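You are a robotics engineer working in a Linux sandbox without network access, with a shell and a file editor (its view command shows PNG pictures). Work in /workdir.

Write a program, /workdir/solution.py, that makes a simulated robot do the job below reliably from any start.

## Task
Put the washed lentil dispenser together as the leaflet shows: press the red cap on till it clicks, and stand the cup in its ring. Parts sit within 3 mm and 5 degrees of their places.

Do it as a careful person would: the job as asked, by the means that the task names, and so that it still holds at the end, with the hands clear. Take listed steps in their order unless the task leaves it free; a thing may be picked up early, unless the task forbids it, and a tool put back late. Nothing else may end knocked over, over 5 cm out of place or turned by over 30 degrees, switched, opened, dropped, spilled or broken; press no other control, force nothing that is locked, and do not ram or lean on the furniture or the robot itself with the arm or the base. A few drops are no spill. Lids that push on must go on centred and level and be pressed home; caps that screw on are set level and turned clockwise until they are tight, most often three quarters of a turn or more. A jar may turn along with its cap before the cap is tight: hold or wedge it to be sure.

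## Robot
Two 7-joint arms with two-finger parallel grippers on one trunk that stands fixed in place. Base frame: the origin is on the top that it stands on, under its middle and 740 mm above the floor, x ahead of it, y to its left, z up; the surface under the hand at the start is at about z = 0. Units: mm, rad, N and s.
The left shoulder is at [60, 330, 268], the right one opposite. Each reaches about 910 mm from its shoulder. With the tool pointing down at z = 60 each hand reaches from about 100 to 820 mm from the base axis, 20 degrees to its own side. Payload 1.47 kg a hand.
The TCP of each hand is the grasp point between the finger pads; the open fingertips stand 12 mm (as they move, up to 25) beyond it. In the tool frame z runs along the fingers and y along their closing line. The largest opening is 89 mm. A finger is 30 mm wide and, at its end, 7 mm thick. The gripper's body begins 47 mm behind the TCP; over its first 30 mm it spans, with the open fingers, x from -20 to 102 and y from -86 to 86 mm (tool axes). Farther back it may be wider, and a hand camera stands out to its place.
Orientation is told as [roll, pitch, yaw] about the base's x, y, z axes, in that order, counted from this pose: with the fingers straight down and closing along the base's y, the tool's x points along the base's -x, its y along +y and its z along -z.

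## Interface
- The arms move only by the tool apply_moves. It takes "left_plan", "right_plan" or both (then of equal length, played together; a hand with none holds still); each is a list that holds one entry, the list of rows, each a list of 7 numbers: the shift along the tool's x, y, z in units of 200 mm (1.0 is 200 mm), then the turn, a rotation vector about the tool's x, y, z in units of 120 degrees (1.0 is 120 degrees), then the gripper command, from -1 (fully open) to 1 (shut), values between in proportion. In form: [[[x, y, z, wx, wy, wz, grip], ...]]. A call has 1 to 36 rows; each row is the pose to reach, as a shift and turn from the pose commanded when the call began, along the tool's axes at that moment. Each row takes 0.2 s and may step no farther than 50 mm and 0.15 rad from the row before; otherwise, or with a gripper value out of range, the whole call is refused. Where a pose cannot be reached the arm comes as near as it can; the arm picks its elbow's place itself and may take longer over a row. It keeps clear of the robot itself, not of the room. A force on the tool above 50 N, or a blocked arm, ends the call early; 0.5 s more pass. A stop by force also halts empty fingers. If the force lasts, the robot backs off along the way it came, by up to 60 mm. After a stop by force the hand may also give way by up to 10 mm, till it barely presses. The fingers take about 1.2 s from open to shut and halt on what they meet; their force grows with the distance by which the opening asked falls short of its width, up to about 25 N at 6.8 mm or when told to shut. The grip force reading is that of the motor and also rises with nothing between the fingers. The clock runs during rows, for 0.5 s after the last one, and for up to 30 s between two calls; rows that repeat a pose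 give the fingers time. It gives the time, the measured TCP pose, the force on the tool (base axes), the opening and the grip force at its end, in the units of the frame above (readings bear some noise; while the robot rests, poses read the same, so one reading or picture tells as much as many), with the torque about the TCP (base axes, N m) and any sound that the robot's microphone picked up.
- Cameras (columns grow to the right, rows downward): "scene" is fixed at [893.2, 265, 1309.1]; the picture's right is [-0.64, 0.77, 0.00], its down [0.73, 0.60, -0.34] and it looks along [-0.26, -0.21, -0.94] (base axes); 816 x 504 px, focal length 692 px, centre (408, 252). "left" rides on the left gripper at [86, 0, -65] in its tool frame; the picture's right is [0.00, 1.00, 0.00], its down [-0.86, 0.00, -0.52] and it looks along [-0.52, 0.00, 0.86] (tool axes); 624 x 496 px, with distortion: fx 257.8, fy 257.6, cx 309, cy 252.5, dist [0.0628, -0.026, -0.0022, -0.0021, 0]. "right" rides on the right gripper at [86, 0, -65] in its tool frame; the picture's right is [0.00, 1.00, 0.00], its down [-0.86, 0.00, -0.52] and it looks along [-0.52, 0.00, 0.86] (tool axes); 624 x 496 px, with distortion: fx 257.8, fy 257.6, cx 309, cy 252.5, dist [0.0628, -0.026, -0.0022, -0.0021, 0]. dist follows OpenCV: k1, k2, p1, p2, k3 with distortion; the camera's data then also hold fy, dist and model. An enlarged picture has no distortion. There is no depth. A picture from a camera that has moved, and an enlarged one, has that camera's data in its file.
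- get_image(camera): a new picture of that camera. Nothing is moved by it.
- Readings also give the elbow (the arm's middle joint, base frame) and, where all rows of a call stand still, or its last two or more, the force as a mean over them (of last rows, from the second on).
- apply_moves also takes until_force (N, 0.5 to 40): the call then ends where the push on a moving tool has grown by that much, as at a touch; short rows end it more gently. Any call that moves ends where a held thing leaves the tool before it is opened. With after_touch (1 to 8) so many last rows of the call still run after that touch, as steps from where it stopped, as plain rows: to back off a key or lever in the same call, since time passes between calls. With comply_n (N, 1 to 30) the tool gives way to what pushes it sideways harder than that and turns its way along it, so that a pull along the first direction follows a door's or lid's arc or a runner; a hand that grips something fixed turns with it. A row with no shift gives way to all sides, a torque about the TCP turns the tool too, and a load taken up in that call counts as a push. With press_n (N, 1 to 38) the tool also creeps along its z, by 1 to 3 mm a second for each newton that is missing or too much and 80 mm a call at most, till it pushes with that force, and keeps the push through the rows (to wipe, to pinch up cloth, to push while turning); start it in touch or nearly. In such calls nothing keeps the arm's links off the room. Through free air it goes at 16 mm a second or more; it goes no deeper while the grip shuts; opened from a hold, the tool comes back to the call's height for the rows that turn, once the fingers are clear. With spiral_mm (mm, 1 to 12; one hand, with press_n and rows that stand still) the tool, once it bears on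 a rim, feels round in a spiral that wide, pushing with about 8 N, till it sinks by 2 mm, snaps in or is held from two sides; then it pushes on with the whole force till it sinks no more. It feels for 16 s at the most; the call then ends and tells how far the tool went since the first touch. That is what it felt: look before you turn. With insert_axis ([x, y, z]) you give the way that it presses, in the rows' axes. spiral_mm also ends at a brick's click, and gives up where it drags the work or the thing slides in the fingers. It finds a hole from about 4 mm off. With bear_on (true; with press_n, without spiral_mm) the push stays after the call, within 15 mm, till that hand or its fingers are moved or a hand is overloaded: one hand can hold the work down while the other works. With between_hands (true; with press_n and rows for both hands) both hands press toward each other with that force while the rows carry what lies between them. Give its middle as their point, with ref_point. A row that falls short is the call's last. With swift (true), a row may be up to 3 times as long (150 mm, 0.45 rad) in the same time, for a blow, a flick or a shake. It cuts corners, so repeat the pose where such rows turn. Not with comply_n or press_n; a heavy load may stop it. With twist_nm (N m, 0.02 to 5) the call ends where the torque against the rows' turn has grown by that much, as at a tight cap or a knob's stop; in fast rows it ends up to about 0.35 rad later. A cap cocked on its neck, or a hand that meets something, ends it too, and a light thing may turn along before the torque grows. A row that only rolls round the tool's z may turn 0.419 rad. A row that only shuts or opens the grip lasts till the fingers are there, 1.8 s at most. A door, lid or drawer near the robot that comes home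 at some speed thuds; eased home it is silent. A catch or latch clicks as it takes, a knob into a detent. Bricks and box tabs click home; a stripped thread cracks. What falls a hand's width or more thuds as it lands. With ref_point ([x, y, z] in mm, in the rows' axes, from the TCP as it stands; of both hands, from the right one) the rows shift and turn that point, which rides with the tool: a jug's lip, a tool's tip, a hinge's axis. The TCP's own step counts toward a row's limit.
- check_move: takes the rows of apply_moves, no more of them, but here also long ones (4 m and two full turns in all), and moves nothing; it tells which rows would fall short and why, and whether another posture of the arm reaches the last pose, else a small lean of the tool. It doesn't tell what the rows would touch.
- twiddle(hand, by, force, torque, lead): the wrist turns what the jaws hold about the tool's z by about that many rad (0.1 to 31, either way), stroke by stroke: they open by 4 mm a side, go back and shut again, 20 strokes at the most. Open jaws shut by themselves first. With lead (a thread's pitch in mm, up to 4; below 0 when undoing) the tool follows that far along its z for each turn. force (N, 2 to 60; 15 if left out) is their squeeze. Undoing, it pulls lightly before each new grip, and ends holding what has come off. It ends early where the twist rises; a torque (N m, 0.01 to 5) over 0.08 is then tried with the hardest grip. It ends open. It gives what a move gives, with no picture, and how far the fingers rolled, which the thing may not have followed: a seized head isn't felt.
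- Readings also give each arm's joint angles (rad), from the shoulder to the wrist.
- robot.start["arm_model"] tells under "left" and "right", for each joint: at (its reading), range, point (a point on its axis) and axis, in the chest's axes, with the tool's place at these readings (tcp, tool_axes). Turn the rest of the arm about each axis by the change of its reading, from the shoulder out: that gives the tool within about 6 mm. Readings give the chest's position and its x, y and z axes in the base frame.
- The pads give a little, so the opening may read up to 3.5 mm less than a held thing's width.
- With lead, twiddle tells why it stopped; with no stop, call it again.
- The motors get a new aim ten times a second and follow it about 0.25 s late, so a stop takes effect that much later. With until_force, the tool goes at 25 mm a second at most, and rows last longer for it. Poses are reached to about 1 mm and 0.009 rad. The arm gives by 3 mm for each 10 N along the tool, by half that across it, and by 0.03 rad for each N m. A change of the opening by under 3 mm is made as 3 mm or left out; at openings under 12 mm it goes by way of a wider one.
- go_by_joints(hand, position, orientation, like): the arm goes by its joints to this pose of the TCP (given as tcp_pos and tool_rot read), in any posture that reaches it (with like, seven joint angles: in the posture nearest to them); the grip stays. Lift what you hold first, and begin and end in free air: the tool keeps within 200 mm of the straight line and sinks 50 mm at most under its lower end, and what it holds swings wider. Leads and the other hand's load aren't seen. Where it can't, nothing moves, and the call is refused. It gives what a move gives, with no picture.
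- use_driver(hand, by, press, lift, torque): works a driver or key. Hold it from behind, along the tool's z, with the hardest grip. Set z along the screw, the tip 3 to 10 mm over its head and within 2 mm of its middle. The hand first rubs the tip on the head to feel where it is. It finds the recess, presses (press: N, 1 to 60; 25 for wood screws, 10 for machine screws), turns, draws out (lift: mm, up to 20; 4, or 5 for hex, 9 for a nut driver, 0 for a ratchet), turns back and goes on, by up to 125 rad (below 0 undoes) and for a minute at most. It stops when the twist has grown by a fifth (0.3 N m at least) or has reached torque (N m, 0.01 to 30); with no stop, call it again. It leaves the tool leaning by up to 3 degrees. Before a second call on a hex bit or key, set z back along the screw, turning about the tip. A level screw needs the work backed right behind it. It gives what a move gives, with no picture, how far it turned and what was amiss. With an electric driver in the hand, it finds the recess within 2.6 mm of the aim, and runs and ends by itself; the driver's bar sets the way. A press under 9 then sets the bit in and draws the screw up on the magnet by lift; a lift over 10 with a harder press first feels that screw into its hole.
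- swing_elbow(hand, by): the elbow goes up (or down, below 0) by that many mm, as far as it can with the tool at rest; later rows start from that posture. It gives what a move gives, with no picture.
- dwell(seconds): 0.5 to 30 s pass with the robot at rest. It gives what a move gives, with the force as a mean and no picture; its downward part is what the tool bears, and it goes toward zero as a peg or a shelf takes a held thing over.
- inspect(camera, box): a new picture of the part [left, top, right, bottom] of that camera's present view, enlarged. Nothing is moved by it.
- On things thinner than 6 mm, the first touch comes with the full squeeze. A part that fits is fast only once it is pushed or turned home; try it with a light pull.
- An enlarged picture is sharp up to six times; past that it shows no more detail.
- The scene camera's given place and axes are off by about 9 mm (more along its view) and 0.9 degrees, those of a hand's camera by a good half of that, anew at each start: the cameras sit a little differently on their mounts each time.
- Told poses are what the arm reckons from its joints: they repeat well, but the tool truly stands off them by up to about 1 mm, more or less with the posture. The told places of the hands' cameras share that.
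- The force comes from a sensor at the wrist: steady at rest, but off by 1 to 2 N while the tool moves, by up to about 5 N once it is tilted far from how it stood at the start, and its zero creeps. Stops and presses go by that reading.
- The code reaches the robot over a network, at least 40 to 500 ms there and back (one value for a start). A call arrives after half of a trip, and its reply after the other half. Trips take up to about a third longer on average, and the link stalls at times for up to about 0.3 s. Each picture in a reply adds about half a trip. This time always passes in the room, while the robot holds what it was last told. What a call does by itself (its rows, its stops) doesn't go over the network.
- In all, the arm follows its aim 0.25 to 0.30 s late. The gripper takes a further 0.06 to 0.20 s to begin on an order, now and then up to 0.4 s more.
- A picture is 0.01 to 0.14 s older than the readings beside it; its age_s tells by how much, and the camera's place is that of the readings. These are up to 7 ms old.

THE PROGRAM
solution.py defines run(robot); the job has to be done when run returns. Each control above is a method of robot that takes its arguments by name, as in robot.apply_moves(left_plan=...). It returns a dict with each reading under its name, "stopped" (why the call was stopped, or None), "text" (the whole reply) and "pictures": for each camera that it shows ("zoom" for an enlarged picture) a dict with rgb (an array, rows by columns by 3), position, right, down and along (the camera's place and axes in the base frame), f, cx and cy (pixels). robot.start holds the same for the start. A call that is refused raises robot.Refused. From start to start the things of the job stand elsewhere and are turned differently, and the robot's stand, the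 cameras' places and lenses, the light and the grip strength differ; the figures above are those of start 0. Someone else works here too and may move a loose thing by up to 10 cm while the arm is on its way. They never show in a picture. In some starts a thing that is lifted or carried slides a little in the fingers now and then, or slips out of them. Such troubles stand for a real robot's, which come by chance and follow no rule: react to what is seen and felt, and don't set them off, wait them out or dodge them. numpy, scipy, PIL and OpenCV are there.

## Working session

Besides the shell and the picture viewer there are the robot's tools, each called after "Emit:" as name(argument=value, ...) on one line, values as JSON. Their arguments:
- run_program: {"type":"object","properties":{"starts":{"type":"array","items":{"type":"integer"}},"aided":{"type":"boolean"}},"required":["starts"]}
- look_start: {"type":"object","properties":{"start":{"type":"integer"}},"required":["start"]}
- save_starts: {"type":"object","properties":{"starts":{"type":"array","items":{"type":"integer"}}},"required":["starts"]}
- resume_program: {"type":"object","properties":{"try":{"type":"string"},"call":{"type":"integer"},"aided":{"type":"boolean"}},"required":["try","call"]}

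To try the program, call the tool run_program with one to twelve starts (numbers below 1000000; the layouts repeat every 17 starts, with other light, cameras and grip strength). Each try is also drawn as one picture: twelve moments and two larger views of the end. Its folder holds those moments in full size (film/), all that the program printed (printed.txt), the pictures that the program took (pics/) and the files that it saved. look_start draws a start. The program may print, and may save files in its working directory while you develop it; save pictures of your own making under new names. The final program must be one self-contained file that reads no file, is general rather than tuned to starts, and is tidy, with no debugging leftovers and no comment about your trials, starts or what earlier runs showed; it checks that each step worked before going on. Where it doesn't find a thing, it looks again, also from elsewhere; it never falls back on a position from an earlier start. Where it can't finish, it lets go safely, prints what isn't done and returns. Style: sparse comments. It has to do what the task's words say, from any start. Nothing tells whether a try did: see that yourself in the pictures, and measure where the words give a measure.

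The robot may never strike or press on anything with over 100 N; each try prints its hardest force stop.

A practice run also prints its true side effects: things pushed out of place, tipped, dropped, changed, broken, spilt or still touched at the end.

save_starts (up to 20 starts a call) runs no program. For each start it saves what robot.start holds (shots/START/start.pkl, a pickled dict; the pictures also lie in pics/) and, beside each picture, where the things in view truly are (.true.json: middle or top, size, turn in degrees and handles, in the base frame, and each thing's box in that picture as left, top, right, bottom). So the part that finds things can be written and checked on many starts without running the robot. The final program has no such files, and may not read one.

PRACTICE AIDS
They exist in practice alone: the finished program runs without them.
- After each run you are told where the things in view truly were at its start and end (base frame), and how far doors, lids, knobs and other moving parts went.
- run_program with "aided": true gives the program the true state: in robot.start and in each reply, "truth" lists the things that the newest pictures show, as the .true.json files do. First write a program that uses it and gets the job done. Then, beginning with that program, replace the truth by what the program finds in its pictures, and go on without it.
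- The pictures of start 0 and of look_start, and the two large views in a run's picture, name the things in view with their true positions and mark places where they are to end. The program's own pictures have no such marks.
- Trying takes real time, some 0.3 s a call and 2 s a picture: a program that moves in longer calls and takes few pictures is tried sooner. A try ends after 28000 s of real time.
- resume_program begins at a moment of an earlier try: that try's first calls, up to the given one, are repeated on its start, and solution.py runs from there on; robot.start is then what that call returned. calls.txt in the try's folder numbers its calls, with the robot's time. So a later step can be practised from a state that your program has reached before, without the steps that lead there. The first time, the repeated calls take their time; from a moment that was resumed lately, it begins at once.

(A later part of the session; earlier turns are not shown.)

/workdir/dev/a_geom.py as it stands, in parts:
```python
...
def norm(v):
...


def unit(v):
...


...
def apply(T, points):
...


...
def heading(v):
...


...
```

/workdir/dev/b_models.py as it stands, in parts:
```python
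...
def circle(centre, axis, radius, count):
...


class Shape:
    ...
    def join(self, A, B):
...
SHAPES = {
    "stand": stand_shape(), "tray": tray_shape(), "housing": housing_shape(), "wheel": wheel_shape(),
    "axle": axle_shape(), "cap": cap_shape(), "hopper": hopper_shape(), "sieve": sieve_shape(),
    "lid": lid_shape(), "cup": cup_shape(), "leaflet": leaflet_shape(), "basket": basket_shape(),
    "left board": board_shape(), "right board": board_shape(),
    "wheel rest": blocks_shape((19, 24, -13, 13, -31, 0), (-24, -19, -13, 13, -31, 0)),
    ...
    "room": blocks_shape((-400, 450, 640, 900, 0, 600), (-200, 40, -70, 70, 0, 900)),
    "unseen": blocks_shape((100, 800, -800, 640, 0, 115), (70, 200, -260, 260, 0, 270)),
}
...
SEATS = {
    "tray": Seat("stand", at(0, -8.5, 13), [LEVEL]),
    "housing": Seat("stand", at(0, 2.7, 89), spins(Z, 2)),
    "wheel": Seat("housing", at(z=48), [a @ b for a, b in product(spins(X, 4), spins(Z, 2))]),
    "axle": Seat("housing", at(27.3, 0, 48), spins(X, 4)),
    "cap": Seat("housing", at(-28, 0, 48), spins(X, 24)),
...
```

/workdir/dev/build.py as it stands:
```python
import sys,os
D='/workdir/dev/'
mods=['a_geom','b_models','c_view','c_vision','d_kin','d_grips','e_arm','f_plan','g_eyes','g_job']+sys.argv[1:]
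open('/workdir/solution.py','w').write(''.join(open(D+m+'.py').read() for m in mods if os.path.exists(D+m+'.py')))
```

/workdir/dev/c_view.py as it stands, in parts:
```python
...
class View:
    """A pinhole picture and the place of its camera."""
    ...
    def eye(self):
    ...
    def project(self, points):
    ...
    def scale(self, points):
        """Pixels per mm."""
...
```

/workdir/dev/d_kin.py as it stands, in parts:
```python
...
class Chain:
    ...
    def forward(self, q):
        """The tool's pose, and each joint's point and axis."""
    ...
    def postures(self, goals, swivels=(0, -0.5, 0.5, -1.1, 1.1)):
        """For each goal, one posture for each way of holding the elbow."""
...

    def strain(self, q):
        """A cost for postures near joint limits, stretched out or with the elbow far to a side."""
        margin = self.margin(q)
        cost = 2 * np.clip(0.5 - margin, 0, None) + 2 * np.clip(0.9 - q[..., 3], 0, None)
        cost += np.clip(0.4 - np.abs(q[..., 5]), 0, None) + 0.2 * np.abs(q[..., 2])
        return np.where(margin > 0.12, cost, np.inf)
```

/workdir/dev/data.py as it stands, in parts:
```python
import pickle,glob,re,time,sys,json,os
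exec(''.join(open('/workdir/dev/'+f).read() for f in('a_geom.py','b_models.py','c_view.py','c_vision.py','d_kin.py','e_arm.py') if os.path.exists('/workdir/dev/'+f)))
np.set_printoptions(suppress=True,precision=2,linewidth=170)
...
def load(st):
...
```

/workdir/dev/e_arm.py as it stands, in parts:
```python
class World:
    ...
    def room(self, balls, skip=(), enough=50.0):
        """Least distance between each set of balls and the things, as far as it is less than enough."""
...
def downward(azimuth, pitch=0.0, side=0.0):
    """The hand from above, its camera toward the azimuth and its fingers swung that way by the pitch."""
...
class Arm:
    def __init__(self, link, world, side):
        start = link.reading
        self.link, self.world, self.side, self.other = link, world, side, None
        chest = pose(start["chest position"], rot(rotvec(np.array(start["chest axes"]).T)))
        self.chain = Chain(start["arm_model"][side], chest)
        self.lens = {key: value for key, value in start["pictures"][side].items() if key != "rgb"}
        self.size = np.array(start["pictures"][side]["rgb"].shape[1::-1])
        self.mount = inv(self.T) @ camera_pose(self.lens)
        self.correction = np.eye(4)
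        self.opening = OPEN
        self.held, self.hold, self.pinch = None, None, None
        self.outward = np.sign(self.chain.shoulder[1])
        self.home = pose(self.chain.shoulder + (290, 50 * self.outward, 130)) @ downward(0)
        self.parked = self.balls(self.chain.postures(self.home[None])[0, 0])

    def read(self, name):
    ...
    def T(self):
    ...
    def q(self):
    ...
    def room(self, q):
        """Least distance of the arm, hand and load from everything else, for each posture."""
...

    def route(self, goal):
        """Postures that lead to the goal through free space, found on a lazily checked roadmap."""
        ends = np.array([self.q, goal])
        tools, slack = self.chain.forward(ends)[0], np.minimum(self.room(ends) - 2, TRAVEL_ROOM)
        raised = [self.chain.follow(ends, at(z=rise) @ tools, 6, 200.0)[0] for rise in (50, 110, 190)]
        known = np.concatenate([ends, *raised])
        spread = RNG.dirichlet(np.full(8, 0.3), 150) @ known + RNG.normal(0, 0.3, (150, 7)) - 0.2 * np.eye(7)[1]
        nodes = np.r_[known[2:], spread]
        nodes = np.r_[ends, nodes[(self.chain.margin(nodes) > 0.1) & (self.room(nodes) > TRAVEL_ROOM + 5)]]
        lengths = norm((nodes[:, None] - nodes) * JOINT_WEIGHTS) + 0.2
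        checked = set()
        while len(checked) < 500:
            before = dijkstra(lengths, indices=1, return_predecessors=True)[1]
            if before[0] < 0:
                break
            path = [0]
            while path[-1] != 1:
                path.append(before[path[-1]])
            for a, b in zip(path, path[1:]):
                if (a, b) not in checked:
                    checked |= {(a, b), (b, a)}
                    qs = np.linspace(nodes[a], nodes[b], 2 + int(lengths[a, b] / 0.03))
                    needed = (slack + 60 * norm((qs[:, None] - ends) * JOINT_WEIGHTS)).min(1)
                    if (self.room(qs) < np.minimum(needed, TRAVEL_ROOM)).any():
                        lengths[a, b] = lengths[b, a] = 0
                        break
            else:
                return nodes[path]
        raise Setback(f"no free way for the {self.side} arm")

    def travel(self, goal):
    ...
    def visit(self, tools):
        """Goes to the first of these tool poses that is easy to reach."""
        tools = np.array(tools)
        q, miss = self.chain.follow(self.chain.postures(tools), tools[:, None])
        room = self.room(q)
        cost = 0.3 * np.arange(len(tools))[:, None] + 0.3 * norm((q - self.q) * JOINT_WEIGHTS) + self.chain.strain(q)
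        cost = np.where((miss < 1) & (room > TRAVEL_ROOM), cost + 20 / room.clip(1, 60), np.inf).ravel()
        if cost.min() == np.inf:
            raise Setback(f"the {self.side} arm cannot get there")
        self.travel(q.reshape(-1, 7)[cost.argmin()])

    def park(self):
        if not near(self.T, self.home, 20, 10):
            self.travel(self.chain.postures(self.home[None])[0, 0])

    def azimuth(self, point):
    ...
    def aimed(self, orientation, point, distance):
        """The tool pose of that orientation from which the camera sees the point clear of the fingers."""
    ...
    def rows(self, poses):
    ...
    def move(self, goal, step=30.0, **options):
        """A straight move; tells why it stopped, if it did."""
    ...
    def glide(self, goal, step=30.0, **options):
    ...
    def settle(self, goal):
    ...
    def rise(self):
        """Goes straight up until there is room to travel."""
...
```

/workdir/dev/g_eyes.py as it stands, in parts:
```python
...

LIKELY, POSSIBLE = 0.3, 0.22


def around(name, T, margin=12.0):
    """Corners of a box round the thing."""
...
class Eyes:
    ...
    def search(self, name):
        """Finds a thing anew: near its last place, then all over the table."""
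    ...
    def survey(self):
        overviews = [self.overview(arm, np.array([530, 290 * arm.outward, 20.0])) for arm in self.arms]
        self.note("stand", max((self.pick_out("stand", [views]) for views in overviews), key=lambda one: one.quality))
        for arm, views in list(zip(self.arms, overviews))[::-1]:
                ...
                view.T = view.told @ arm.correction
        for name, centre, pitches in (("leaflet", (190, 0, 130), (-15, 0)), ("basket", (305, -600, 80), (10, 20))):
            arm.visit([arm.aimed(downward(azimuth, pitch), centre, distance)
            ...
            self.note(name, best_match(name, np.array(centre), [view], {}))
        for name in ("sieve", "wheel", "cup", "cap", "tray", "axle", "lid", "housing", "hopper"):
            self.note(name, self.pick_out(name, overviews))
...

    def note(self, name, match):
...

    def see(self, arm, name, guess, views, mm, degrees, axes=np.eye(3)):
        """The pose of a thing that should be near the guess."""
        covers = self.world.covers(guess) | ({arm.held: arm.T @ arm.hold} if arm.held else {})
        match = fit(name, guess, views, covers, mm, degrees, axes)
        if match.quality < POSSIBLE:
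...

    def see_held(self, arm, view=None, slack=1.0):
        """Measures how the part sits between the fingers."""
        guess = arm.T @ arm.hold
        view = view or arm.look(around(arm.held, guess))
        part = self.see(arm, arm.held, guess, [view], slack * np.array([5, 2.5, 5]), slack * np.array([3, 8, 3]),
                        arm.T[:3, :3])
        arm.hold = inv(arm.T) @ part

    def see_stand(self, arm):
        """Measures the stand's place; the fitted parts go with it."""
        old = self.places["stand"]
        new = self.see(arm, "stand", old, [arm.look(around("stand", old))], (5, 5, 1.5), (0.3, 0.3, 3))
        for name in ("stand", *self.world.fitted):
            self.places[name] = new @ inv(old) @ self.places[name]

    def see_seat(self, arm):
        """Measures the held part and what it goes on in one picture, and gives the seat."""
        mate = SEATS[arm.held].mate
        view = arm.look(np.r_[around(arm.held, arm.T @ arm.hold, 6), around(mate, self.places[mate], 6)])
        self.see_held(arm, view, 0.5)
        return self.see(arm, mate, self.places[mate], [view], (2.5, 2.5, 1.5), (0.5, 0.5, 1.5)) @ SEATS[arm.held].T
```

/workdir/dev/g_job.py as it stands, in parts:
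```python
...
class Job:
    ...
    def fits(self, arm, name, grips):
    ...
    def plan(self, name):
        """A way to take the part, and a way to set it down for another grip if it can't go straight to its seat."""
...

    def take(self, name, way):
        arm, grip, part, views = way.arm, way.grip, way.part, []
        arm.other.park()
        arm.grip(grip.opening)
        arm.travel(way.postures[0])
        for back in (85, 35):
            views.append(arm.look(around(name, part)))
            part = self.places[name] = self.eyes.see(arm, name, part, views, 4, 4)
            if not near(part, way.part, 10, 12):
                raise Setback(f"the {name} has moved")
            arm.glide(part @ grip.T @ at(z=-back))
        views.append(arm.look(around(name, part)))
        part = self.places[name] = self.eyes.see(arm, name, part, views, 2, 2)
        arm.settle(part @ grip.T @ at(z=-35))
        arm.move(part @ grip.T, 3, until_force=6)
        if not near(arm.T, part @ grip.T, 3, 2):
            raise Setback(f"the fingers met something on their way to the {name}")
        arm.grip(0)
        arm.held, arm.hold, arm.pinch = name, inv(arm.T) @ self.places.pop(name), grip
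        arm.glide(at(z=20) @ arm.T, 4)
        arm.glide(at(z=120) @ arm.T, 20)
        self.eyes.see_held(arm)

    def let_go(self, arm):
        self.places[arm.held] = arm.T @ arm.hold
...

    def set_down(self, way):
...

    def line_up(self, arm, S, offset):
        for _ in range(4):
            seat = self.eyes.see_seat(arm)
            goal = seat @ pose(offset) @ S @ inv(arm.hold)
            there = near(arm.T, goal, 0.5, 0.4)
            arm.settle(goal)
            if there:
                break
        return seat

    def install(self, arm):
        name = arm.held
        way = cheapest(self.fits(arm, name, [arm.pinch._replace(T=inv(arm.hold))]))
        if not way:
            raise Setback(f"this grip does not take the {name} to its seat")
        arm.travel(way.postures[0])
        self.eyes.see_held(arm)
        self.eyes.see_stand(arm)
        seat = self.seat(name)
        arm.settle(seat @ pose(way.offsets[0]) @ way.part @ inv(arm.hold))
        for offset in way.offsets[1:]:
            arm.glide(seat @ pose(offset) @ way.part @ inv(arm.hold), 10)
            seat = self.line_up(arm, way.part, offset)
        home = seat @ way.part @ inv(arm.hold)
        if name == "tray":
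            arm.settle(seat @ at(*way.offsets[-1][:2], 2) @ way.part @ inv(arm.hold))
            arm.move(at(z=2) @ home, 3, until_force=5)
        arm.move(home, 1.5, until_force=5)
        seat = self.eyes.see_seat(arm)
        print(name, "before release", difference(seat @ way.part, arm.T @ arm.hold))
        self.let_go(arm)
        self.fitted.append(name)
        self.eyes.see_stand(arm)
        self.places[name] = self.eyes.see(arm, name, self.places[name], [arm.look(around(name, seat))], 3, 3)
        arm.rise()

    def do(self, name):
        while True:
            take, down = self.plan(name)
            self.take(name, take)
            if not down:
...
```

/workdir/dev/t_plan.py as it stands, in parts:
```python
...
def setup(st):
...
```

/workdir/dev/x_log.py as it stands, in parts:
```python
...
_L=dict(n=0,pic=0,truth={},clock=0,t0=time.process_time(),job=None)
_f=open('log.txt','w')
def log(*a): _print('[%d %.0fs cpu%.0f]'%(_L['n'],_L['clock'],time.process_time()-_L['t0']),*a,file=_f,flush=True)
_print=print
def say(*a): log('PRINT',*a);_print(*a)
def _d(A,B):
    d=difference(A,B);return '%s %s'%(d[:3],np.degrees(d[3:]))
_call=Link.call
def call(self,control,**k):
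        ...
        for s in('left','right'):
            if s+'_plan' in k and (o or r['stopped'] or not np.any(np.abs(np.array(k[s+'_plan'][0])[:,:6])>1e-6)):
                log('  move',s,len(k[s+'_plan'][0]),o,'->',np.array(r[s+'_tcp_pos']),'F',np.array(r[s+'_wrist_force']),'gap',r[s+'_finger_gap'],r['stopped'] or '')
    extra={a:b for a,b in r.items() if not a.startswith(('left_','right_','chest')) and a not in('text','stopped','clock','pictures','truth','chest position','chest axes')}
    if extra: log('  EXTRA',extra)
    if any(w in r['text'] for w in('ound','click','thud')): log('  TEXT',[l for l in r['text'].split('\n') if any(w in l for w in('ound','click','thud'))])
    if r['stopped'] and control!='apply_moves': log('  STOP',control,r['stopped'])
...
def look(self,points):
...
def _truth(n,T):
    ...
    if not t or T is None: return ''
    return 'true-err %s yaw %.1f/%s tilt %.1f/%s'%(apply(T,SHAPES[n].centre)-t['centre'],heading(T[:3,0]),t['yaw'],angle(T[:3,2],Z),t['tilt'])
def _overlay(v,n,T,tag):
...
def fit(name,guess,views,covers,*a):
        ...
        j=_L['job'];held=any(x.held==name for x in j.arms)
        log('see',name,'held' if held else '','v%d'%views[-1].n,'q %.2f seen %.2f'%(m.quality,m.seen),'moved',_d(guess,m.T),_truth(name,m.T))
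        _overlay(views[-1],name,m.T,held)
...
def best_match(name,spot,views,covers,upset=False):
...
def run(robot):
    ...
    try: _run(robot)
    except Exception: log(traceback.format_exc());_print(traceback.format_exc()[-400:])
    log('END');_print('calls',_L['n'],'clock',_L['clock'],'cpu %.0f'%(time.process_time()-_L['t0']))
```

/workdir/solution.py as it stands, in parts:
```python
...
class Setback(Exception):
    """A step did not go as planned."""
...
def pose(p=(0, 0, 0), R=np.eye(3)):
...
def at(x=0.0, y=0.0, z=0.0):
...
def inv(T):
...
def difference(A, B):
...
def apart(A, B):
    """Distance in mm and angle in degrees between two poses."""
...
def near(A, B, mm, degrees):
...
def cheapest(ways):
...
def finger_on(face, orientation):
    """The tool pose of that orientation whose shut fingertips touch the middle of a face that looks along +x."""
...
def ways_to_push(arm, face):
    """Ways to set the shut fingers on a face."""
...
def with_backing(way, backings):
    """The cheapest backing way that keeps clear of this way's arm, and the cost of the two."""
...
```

View /workdir/runs/012_start11/film.png

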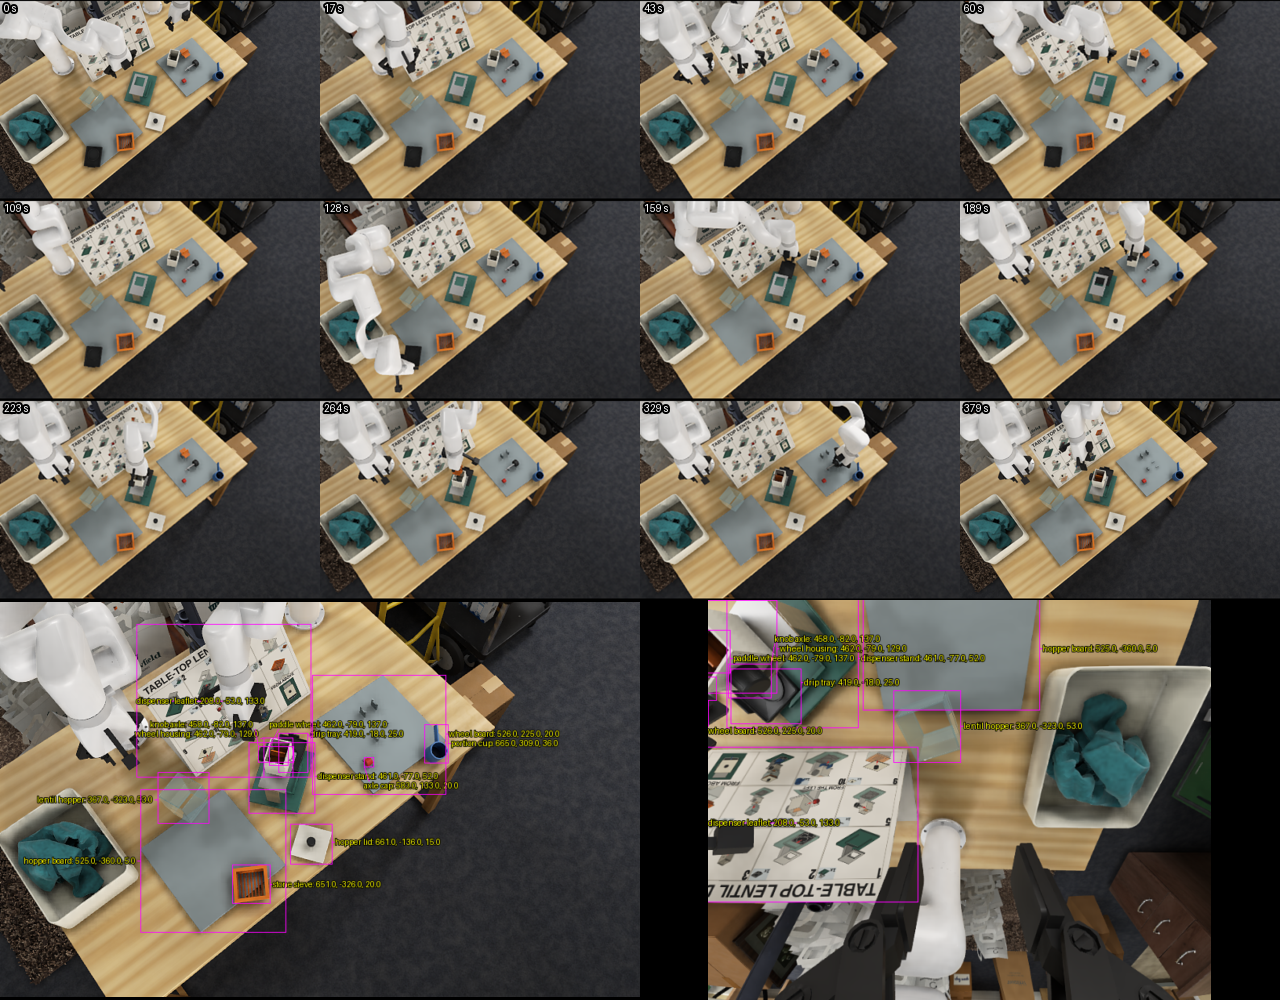

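```bash
cd /workdir; grep -v -e EXTRA -e match runs/012_start10/log.txt | cut -c1-200 | sed -n '16,40p'; ls runs/012_start11/film; cd runs/012_start11; python ../../dev/mont.py ../../view/m.png 3 0.7 o0092.jpg o0113.jpg o0123.jpg ../012_start10/o01[34]*.jpg
```

```text
[100 152s cpu31] see tray held v100 q 0.44 seen 0.24 moved [ 0.2 -0.2 -0.2] [-0.1 -0.1  0.1] true-err [-0.1 -1.9  1.7] yaw 19.2/18.0 tilt 0.7/1
[100 152s cpu31] see stand  v100 q 0.52 seen 0.12 moved [ 0.4 -1.3  0.4] [ 0.8  0.1 -0.1] true-err [-0.  -0.8  0. ] yaw 18.8/19.0 tilt 0.6/0
[105 156s cpu31] see tray held v105 q 0.41 seen 0.24 moved [ 0.   0.9 -0.3] [0.  0.2 0.3] true-err [-0.7 -1.2  1. ] yaw 19.1/18.0 tilt 0.9/2
[105 156s cpu31] see stand  v105 q 0.52 seen 0.12 moved [ 0.5 -1.4  0.3] [ 0.8  0.1 -0.1] true-err [ 0.  -0.9 -0.1] yaw 18.8/19.0 tilt 0.6/0
[110 161s cpu32] see tray held v110 q 0.43 seen 0.23 moved [-0.4 -0.3 -0.7] [-1.   1.6  0.1] true-err [-0.4 -0.9  0.8] yaw 18.7/17.0 tilt 1.6/1
[110 161s cpu32] see stand  v110 q 0.54 seen 0.12 moved [ 0.4 -1.1  0.4] [ 0.7  0.1 -0. ] true-err [-0.1 -0.5  0. ] yaw 18.9/19.0 tilt 0.6/0
[117 175s cpu32]   move right 36 {'until_force': 5} -> [492.1 -16.3  51.6] F [-0.2  0.1  0.4] gap 31.9 
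[118 176s cpu32]   move right 1 {'until_force': 5} -> [491.8 -16.6  51.6] F [-0.5 -3.6  1.3] gap 31.9 
[119 178s cpu32]   move right 3 {'until_force': 5} -> [492.4 -15.8  51.4] F [ 0.  -0.4  0.1] gap 31.9 stopped in row 3 (right hand): the force on the tool changed by as much as was asked; the commande
[121 179s cpu32] see tray held v121 q 0.37 seen 0.24 moved [-0.6 -0.4  0.8] [ 1.3 -0.8  0.5] true-err [ 0.1 -1.9  1.3] yaw 19.0/18.0 tilt 2.0/1
[121 179s cpu32] see stand  v121 q 0.62 seen 0.10 moved [ 0.9 -1.   1.1] [ 0.1  0.  -0.1] true-err [0.3 0.  0.6] yaw 18.8/19.0 tilt 0.1/0
[121 179s cpu32] PRINT tray before release [ 0.1 -2.5  2.3  0.  -0.   0. ]
[122 180s cpu32]   move right 1 {} -> [491.6 -15.8  51.9] F [-0.1  0.   0. ] gap 49.9 
[126 185s cpu32] see stand  v126 q 0.58 seen 0.33 moved [ 1.2 -1.3  0.4] [0.3 0.1 0. ] true-err [ 0.7 -0.4 -0. ] yaw 18.9/19.0 tilt 0.1/0
[127 185s cpu32] see tray  v127 q 0.53 seen 0.58 moved [-0.7  1.6 -0.2] [-2.4  0.6 -0.7] true-err [ 0.8 -1.4  2.4] yaw 18.3/18.0 tilt 0.4/0
[128 187s cpu32] STATE ['tray'] ('tray',)
[128 187s cpu34] PLAN housing left cost 0.7 grip [ 0.   0.  77.9] z [ 0.  0. -1.] lean 1 DOWN None
[131 195s cpu34]   move left 1 {} -> [349.8 380.  397.9] F [ 0.3  0.  -0.1] gap 71.9 
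[134 198s cpu35] see housing  v134 q 0.88 seen 0.48 moved [-2.   0.8  0.7] [0.  0.8 0.3] true-err [ 0.2 -0.1 -0.5] yaw -90.0/90.0 tilt 0.3/0
[137 200s cpu35] see housing  v137 q 0.88 seen 0.96 moved [-0. -0. -0.] [0. 0. 0.] true-err [ 0.2 -0.1 -0.5] yaw -90.0/90.0 tilt 0.3/0
[140 203s cpu35] see housing  v140 q 0.60 seen 1.43 moved [0. 0. 0.] [ 0. -0.  0.] true-err [-21.8 -40.1  -0.5] yaw -90.0/83.0 tilt 0.3/0
[144 209s cpu35]   move left 12 {'until_force': 6} -> [455.6 240.  107.2] F [ 0.  -0.4  1.4] gap 71.9 stopped in row 8 (left hand): the force on the tool changed by as much as was asked; the commanded
[144 209s cpu35] do SETBACK the fingers met something on their way to the housing
[144 209s cpu35] Traceback (most recent call last):
  File "solution.py", line 1582, in run
00_0s.png
01_17s.png
02_43s.png
03_60s.png
04_109s.png
05_128s.png
06_159s.png
07_189s.png
08_223s.png
09_264s.png
10_329s.png
11_379s.png
```

View /workdir/view/m.png

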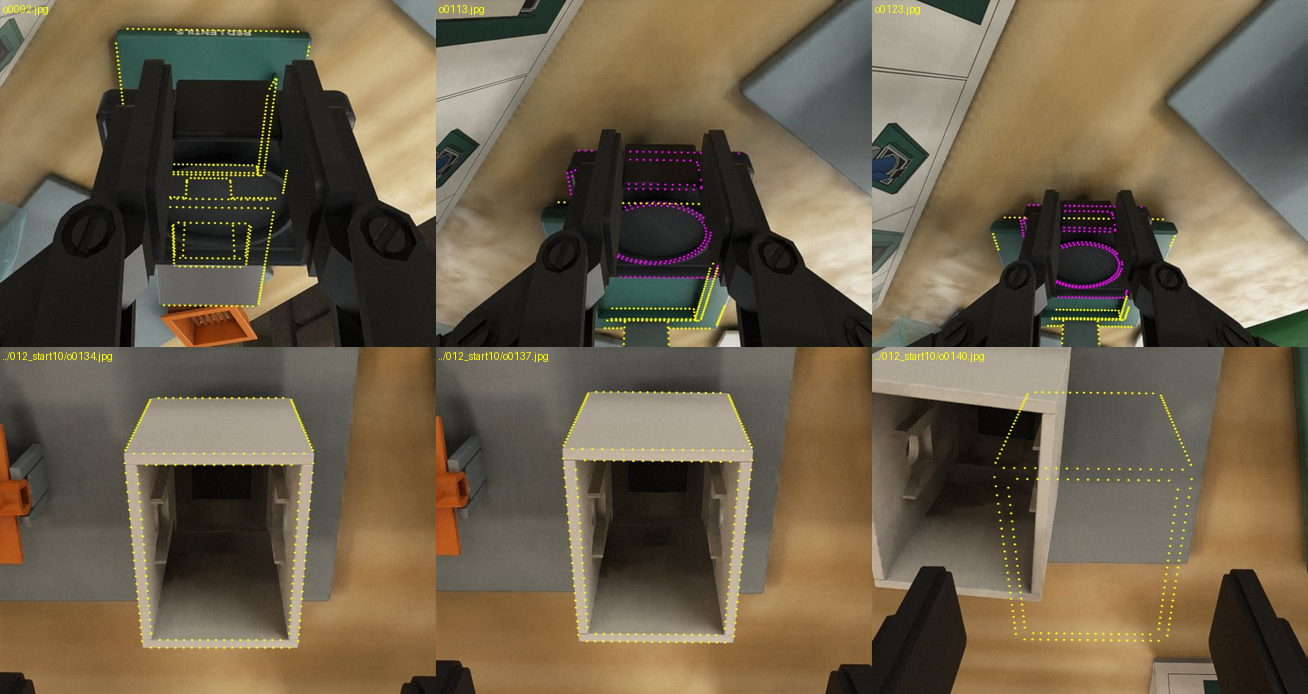

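```bash
cd /workdir/runs/012_start11; python - <<'EOF'
from PIL import Image
fs=['00_0s','01_17s','02_43s','03_60s','04_109s','06_159s']
ims=[Image.open(f'film/{f}.png').convert('RGB') for f in fs];print(ims[0].size)
W,H=ims[0].size;box=(int(W*.1),0,int(W*.6),int(H*.55))
c=[i.crop(box) for i in ims];c=[i.resize((440,int(440*i.height/i.width)),Image.LANCZOS) for i in c]
M=Image.new('RGB',(1320,2*c[0].height))
for k,i in enumerate(c): M.paste(i,(k%3*440,k//3*c[0].height))
M.save('../../view/m.png')
EOF
sed -n '1,66p' calls.txt | awk '{printf "%s:%s:%s ", $1,$2,substr($4,1,3)}'
```

```text
(640, 400)
1:2.1:go_ 2:3.8:go_ 3:5.5:go_ 4:7.7:go_ 5:9.8:go_ 6:10.9:dwe 7:10.9:ins 8:13.1:go_ 9:14.1:dwe 10:14.2:ins 11:14.3:ins 12:14.5:ins 13:14.6:ins 14:14.7:ins 15:14.9:ins 16:15.0:ins 17:16.6:go_ 18:18.0:go_ 19:19.6:go_ 20:20.7:dwe 21:20.8:ins 22:22.6:go_ 23:24.2:go_ 24:25.3:dwe 25:25.4:ins 26:25.5:ins 27:25.8:ins 28:26.0:ins 29:26.1:ins 30:26.3:ins 31:26.4:ins 32:31.7:go_ 33:33.4:go_ 34:34.5:dwe 35:34.5:ins 36:36.9:go_ 37:39.1:go_ 38:40.3:dwe 39:40.4:ins 40:42.8:go_ 41:43.9:dwe 42:43.9:ins 43:47.2:go_ 44:48.3:dwe 45:48.4:ins 46:51.1:go_ 47:53.0:go_ 48:55.0:go_ 49:56.1:dwe 50:56.1:ins 51:57.8:go_ 52:59.3:go_ 53:60.4:dwe 54:60.5:ins 55:62.7:go_ 56:63.8:dwe 57:63.9:ins 58:67.3:go_ 59:68.3:dwe 60:68.4:ins 61:70.8:go_ 62:71.9:dwe 63:72.0:ins 64:74.3:go_ 65:76.2:go_ 66:77.2:dwe 
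```

View /workdir/view/m.png

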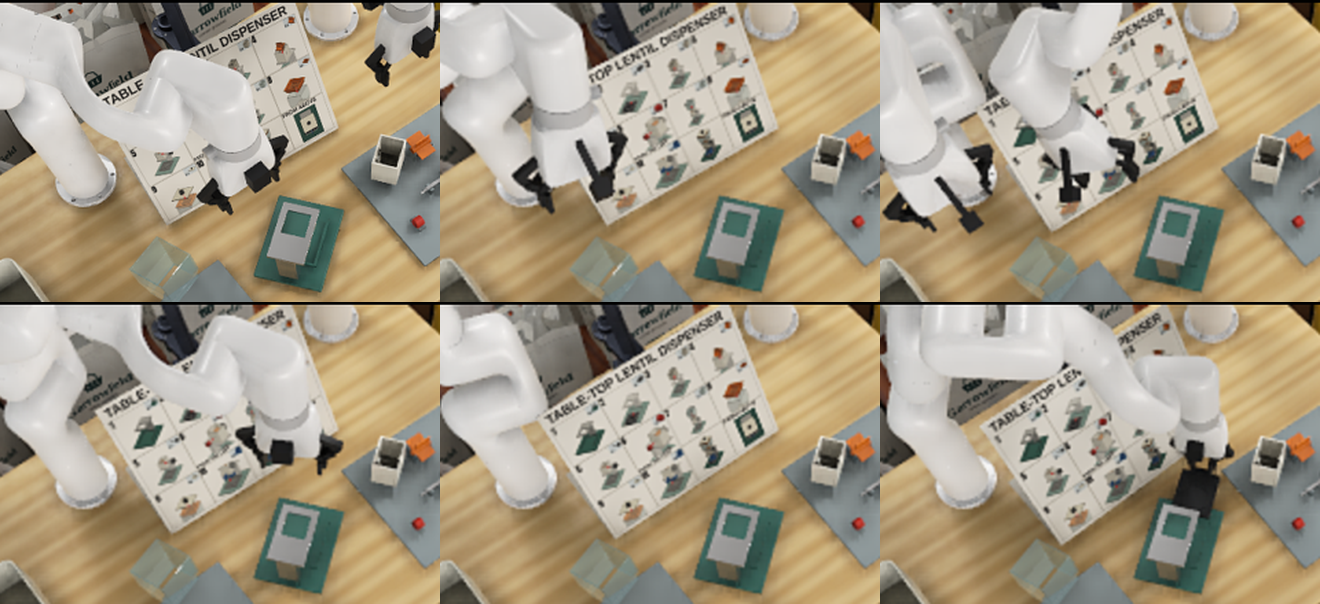

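```bash
cd /workdir/dev; cat > t_sh.py <<'EOF'
from t_plan import *
ims=[]
for st in range(17):
    f,w,arms,tr=setup(st)
    if 'leaflet' in w.places:
        c=apply(w.places['leaflet'],[(-210,46,264),(210,46,264)])
        print(st,[(round(norm((p-a.chain.shoulder)[:2])),round(heading(p-a.chain.shoulder))) for p,a in zip(c,arms)],np.round(arms[0].q[:3],2),tr['clothes basket']['centre'] if 'clothes basket' in tr else '')
def balls(a):
    _,p,ax=a.chain.forward(a.q);sh,top=p[1],p[2];u=unit(top-sh)
    return [(*(sh+u*l+ax[1]*o),r) for l,o,r in((0,0,68),(0,62,58),(75,62,48),(150,20,60))]
for st in range(17):
    f,w,arms,tr=setup(st);v=View(f.start['pictures']['scene'],np.eye(4));a=arms[0]
    u=v.project(a.chain.shoulder)
    if not(40<u[0]<v.size[0]-40 and 40<u[1]<v.size[1]-40): continue
    im=cv2.resize(np.ascontiguousarray((v.rgb[...,::-1]*255).astype(np.uint8)),None,fx=2,fy=2,interpolation=cv2.INTER_CUBIC)
    for b in balls(a):
        b=np.array(b);cv2.circle(im,tuple(int(x) for x in 2*v.project(b[:3])),int(2*b[3]*v.scale(b[:3])),(0,0,255),1)
    im=cv2.copyMakeBorder(im,200,200,200,200,0);x,y=(2*u).astype(int);ims.append(im[y:y+400,x:x+400][::1]);print(st,end=' ')
while len(ims)%3: ims.append(ims[0]*0)
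cv2.imwrite('/workdir/view/m.png',np.vstack([np.hstack(ims[i:i+3]) for i in range(0,min(len(ims),6),3)]))
EOF
python build.py; rm ../view/m.png; python t_sh.py
```

```text
0 [(166, 69), (147, -37)] [ 1.04 -0.38 -0.36] 
1 [(166, 59), (157, -39)] [0.07 0.32 0.58] 
2 [(103, 50), (170, -72)] [ 0.95 -0.18 -0.44] 
3 [(117, 48), (183, -57)] [ 1.05 -0.38 -0.37] 
4 [(141, 37), (181, -60)] [ 1.09 -0.42 -0.42] 
5 [(136, 52), (151, -62)] [ 0.63 -0.15  0.07] 
6 [(110, 58), (156, -70)] [0.07 0.16 0.42] 
7 [(123, 38), (191, -59)] [ 1.1  -0.44 -0.43] 
8 [(128, 45), (165, -66)] [ 0.79 -0.28 -0.13] 
9 [(126, 39), (178, -65)] [ 1.07 -0.47 -0.41] 
10 [(138, 51), (160, -56)] [ 0.94 -0.31 -0.27] 
11 [(100, 57), (186, -58)] [ 1.45 -0.31 -0.88] 
12 [(118, 34), (185, -71)] [0.03 0.21 0.52] 
13 [(134, 47), (177, -53)] [0.47 0.05 0.15] 
14 [(174, 65), (133, -39)] [ 0.62 -0.16  0.08] 
15 [(196, 44), (124, -68)] [-0.7   0.71  1.03] 
16 [(122, 52), (174, -56)] [0.49 0.08 0.16] 
2 11 
```

View /workdir/view/m.png

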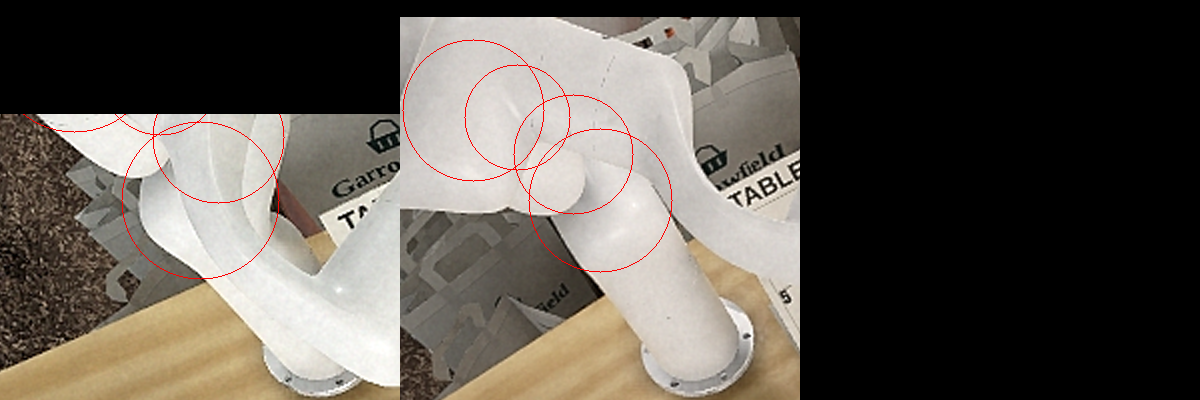

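```bash
cd /workdir; grep -h -A0 -o '"name": "dispenser leaflet"[^}]*' runs/010_start*/pics/*.true.json 2>/dev/null | head -3; python - <<'EOF'
import pickle,glob,json,re
for f in sorted(glob.glob('/workdir/runs/0[01][09]_*/data.pkl')):
    st=int(re.search(r'start(\d+)',f)[1]);t=pickle.load(open(f,'rb'))['truth']['dispenser leaflet']
    t0=[x for x in json.load(open(f'/workdir/shots/{st}/pics/000_scene.true.json'))['things'] if 'leaflet' in x['name']][0]
    print(st,t0['centre'],t0['yaw'],t['centre'],t['yaw'])
EOF
```

```text
0 [194.0, 27.0, 133.0] 82.0 [194.0, 27.0, 133.0] 82.0
1 [209.0, 18.0, 133.0] 85.0 [209.0, 18.0, 133.0] 85.0
10 [194.0, -13.0, 133.0] 90.0 [194.0, -13.0, 133.0] 90.0
11 [182.0, -42.0, 133.0] 84.0 [198.0, -50.0, 133.0] 88.0
12 [185.0, -50.0, 133.0] 95.0 [189.0, -51.0, 133.0] 96.0
13 [205.0, -23.0, 133.0] 88.0 [205.0, -23.0, 133.0] 88.0
16 [192.0, -26.0, 133.0] 87.0 [197.0, -29.0, 133.0] 88.0
3 [195.0, -35.0, 133.0] 87.0 [195.0, -35.0, 133.0] 87.0
4 [208.0, -33.0, 133.0] 93.0 [208.0, -33.0, 133.0] 93.0
5 [183.0, -12.0, 133.0] 92.0 [183.0, -12.0, 133.0] 92.0
7 [203.0, -44.0, 133.0] 90.0 [203.0, -44.0, 133.0] 90.0
8 [185.0, -27.0, 133.0] 93.0 [185.0, -27.0, 133.0] 93.0
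9 [193.0, -38.0, 133.0] 93.0 [193.0, -38.0, 133.0] 93.0
```

```bash
cd /workdir/dev; python - <<'EOF'
s=open('d_kin.py').read()
s=s.replace('''    def strain(self, q):''','''    def shoulder_balls(self, q):
        """The upper arm's bulge beside the shoulder joint."""
        _, p, a = self.forward(q)
        upper, aside = unit(p[..., 2, :] - self.shoulder), 68 * a[..., 1, :]
        points = np.stack([self.shoulder + aside + upper * length for length in (0, 50, 100)], -2)
        return np.insert(points, 3, 58, axis=-1)

    def strain(self, q):''')
open('d_kin.py','w').write(s)
s=open('e_arm.py').read()
s=s.replace('''        self.home = pose(self.chain.shoulder + (290, 50 * self.outward, 130)) @ downward(0)
        self.parked = self.balls(self.chain.postures(self.home[None])[0, 0])
''','''        homes = self.chain.postures((pose(self.chain.shoulder + (290, 10 * self.outward, 130)) @ downward(0))[None])[0]
        self.home = homes[self.strain(homes).argmin()]
        self.parked = self.balls(self.home)
''')
s=s.replace('''        if not near(self.T, self.home, 20, 10):
            self.travel(self.chain.postures(self.home[None])[0, 0])
''','''        if np.abs(self.q - self.home).max() > 0.2:
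            self.travel(self.home)
''')
s=s.replace("self.chain.strain(q)","self.strain(q)")
s=s.replace('''    def route(self, goal):''','''    def strain(self, q):
        """A cost for awkward postures and for those in which the shoulder brushes the leaflet."""
        others = set(SHAPES) - {"leaflet" if "leaflet" in self.world.places else "unseen"}
        return self.chain.strain(q) + 0.08 * (8 - self.world.room(self.chain.shoulder_balls(q), others, 8))

    def route(self, goal):''')
open('e_arm.py','w').write(s)
s=open('b_models.py').read()
s=s.replace("(70, 200, -260, 260, 0, 270)","(110, 200, -260, 260, 0, 270)")
open('b_models.py','w').write(s)
s=open('g_eyes.py').read()
a=s.index('        for name, centre, pitches in');b=s.index('        for name in ("sieve"')
s=s[:a]+'''        centre = np.array([190, 0, 130])
        arm.visit([arm.aimed(downward(azimuth, pitch), centre, distance)
                   for distance in (500, 450) for pitch in (-15, 0) for azimuth in (0, -30, 30, 60, -60)])
        self.note("leaflet", best_match("leaflet", centre, [arm.look(centre + 270 * STAR)], {}))
        self.note("basket", best_match("basket", np.array([305, -590, 80]), overviews[0][:2], {}))
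'''+s[b:]
s=s.replace("LIKELY, POSSIBLE = 0.3, 0.22\n","LIKELY, POSSIBLE = 0.3, 0.22\nSTAR = np.r_[np.eye(3), -np.eye(3)]\n")
s=s.replace('''    def see(self, arm, name, guess, views, mm, degrees, axes=np.eye(3)):
        """The pose of a thing that should be near the guess."""
''','''    def see(self, arm, name, guess, mm, degrees, view=None, axes=np.eye(3)):
        """The pose of a thing that should be near the guess."""
        view = view or arm.look(around(name, guess))
''').replace("fit(name, guess, views, covers, mm, degrees, axes)","fit(name, guess, [view], covers, mm, degrees, axes)")
a=s.index('    def see_held');
s=s[:a]+'''    def see_held(self, arm, view=None, slack=1.0):
        """Measures how the part sits between the fingers."""
        mm, degrees = slack * np.array([[5, 2.5, 5], [3, 8, 3]])
        arm.hold = inv(arm.T) @ self.see(arm, arm.held, arm.T @ arm.hold, mm, degrees, view, arm.T[:3, :3])

    def see_stand(self, arm):
        """Measures the stand's place; the fitted parts go with it."""
        old = self.places["stand"]
        new = self.see(arm, "stand", old, (5, 5, 1.5), (0.1, 0.1, 3))
        for name in ("stand", *self.world.fitted):
            self.places[name] = new @ inv(old) @ self.places[name]

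    def see_seat(self, arm):
        """Measures the held part and what it goes on in one picture, and gives the seat."""
        mate = SEATS[arm.held].mate
        view = arm.look(np.r_[around(arm.held, arm.T @ arm.hold, 6), around(mate, self.places[mate], 6)])
        self.see_held(arm, view, 0.5)
        tilt = 0.1 if mate == "stand" else 0.5
        return self.see(arm, mate, self.places[mate], (2.5, 2.5, 1.5), (tilt, tilt, 1.5), view) @ SEATS[arm.held].T
'''
open('g_eyes.py','w').write(s)
s=open('g_job.py').read()
a=s.index('    def take(');b=s.index('    def let_go')
s=s[:a]+'''    def take(self, name, way):
        arm, grip, part = way.arm, way.grip, way.part
        arm.other.park()
        arm.grip(grip.opening)
        arm.travel(way.postures[0])
        for back in (85, 35, 0):
            part = self.places[name] = self.eyes.see(arm, name, part, 4, 4)
            if not near(part, way.part, 10, 15):
                raise Setback(f"the {name} has moved")
            if back:
                arm.glide(part @ grip.T @ at(z=-back))
        arm.settle(part @ grip.T @ at(z=-35))
        arm.move(part @ grip.T, 3, until_force=6)
        if not near(arm.T, part @ grip.T, 3, 2):
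            raise Setback(f"the fingers met something on their way to the {name}")
        part = self.places[name] = self.eyes.see(arm, name, part, 2, 2)
        arm.grip(0)
        arm.held, arm.hold, arm.pinch = name, inv(arm.T) @ self.places.pop(name), grip
        arm.glide(at(z=20) @ arm.T, 4)
        arm.glide(at(z=120) @ arm.T, 20)
        self.eyes.see_held(arm)

'''+s[b:]
a=s.index('    def line_up(')
s=s[:a]+'''    def line_up(self, arm, S, offset):
        for _ in range(3):
            seat = self.eyes.see_seat(arm)
            goal = seat @ pose(offset) @ S @ inv(arm.hold)
            there = near(arm.T @ arm.hold, seat @ pose(offset) @ S, 1, 0.7)
            arm.settle(goal)
            if there:
                break
        return seat

    def back_knob(self, way):
        """Sets the other hand's shut fingers on the knob's face."""
        arm = way.arm.other
        backing = with_backing(way, ways_to_push(arm, self.places["axle"] @ at(22)))[1]
        way.arm.park()
        arm.grip(0)
        arm.travel(backing.postures[0])
        self.eyes.see_stand(arm)
        for out in (18, 5, 0):
            self.places["axle"] = self.eyes.see(arm, "axle", self.places["axle"], 2, 1)
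            arm.settle(finger_on(self.places["axle"] @ at(22 + out), backing.part))

    def press_cap(self, arm, axis):
        backer = arm.other
        anchor = backer.T[:3, 3]
        for _ in range(20):
            give = (backer.T[:3, 3] - anchor) @ axis
            steps = {arm: 0.7 * axis, backer: -np.clip(give, 0, 1.5) * axis}
            reply = self.link.call("apply_moves", **{f"{one.side}_plan": one.rows([pose(step) @ one.T] * 3)
                                                     for one, step in steps.items()})
            print("press", arm.T[:3, 3] @ axis, arm.force @ axis, backer.T[:3, 3] @ axis, backer.force @ axis)
            if "click" in reply["text"] or -arm.force @ axis > 33:
                print(reply["text"])
                break
        steps = {one: one.force * 0.15 for one in (arm, backer)}
        self.link.call("apply_moves", **{f"{one.side}_plan": one.rows([pose(step) @ one.T] * 3) for one, step in steps.items()})

    def install(self, arm):
        name = arm.held
        way = cheapest(self.fits(arm, name, [arm.pinch._replace(T=inv(arm.hold))]))
        if not way:
            raise Setback(f"this grip does not take the {name} to its seat")
        if name == "cap":
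            self.back_knob(way)
        arm.travel(way.postures[0])
        self.eyes.see_held(arm)
        self.eyes.see_stand(arm)
        seat = self.seat(name)
        arm.settle(seat @ pose(way.offsets[0]) @ way.part @ inv(arm.hold))
        for offset in way.offsets[1:]:
            arm.glide(seat @ pose(offset) @ way.part @ inv(arm.hold), 10)
            seat = self.line_up(arm, way.part, offset)
        home = seat @ way.part @ inv(arm.hold)
        if name == "tray":
            arm.settle(seat @ at(*way.offsets[-1][:2], 2.5) @ way.part @ inv(arm.hold))
            arm.move(at(z=2.5) @ home, 4, until_force=8, comply_n=3)
            home = at(z=-2.5) @ arm.T
        arm.move(home, 1.5, until_force=5)
        if name == "cap":
            self.eyes.see_seat(arm)
            self.press_cap(arm, seat[:3, 0])
        seat = self.eyes.see_seat(arm)
        print(name, "before release", apart(seat @ way.part, arm.T @ arm.hold))
        self.let_go(arm)
        self.fitted.append(name)
        self.eyes.see_stand(arm)
        self.places[name] = self.eyes.see(arm, name, self.places[name], 3, 3)
        arm.rise()
        if name == "cap":
            arm.park()
            arm.other.glide(pose(18 * seat[:3, 0]) @ arm.other.T)
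            arm.other.rise()

    def do(self, name):
        for _ in range(5):
            try:
                if name not in self.places:
                    self.eyes.search(name)
                take, down = self.plan(name)
                self.take(name, take)
                if not down:
                    return self.install(take.arm)
                self.set_down(down)
            except Missing as missing:
                if any(arm.held for arm in self.arms):
                    raise
                for arm in self.arms:
                    arm.rise()
                self.eyes.search(missing.name)


def run(robot):
    job = Job(robot)
    job.eyes.survey()
    for name in list(SEATS)[len(job.fitted):]:
        job.do(name)
'''
open('g_job.py','w').write(s)
s=open('x_log.py').read()
a=s.index("    extra={");b=s.index("    if any(w in r")
s=s[:a]+s[b:]
s=s.replace("if s+'_plan' in k and (o or r['stopped'] or not np.any(np.abs(np.array(k[s+'_plan'][0])[:,:6])>1e-6)):","if s+'_plan' in k and (o or r['stopped'] or not np.any(np.abs(np.array(k[s+'_plan'][0])[:,:6])>1e-6)) and len(k)-len(o)==1:")
s=s.replace("'moved',_d(guess,m.T)","'d',_d(guess,m.T)").replace("'true-err %s yaw %.1f/%s tilt %.1f/%s'","'err %s y %.1f/%d t %.1f/%d'").replace("'[%d %.0fs cpu%.0f]'%(_L['n'],_L['clock'],time.process_time()-_L['t0'])","'%d'%_L['n']")
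s=s.replace("def _d(A,B):\n    d=difference(A,B);return '%s %s'%(d[:3],np.degrees(d[3:]))","def _v(v): return ','.join('%.1f'%x for x in v).replace('-0.0','0').replace('0.0,','0,').replace('.0','')\ndef _d(A,B):\n    d=difference(A,B);return '%s|%s'%(_v(d[:3]),_v(np.degrees(d[3:])))")
s=s.replace("%(apply(T,SHAPES[n].centre)-t['centre'],","%(_v(apply(T,SHAPES[n].centre)-t['centre']),").replace("np.array(r[s+'_tcp_pos']),'F',np.array(r[s+'_wrist_force'])","_v(r[s+'_tcp_pos']),'F',_v(r[s+'_wrist_force'])").replace("'v%d'%views[-1].n,","")
s=s.replace("def _v(v): return ','.join('%.1f'%x for x in v).replace('-0.0','0').replace('0.0,','0,').replace('.0','')","def _v(v): return ','.join('%g'%(round(float(x),1)+0) for x in v)")
s=s.replace("_print(traceback.format_exc()[-400:])","_print(traceback.format_exc().strip().split('\\n')[-1][-200:])")
open('x_log.py','w').write(s)
EOF
python build.py x_log; python -m py_compile ../solution.py
```

```text
(no output)
```

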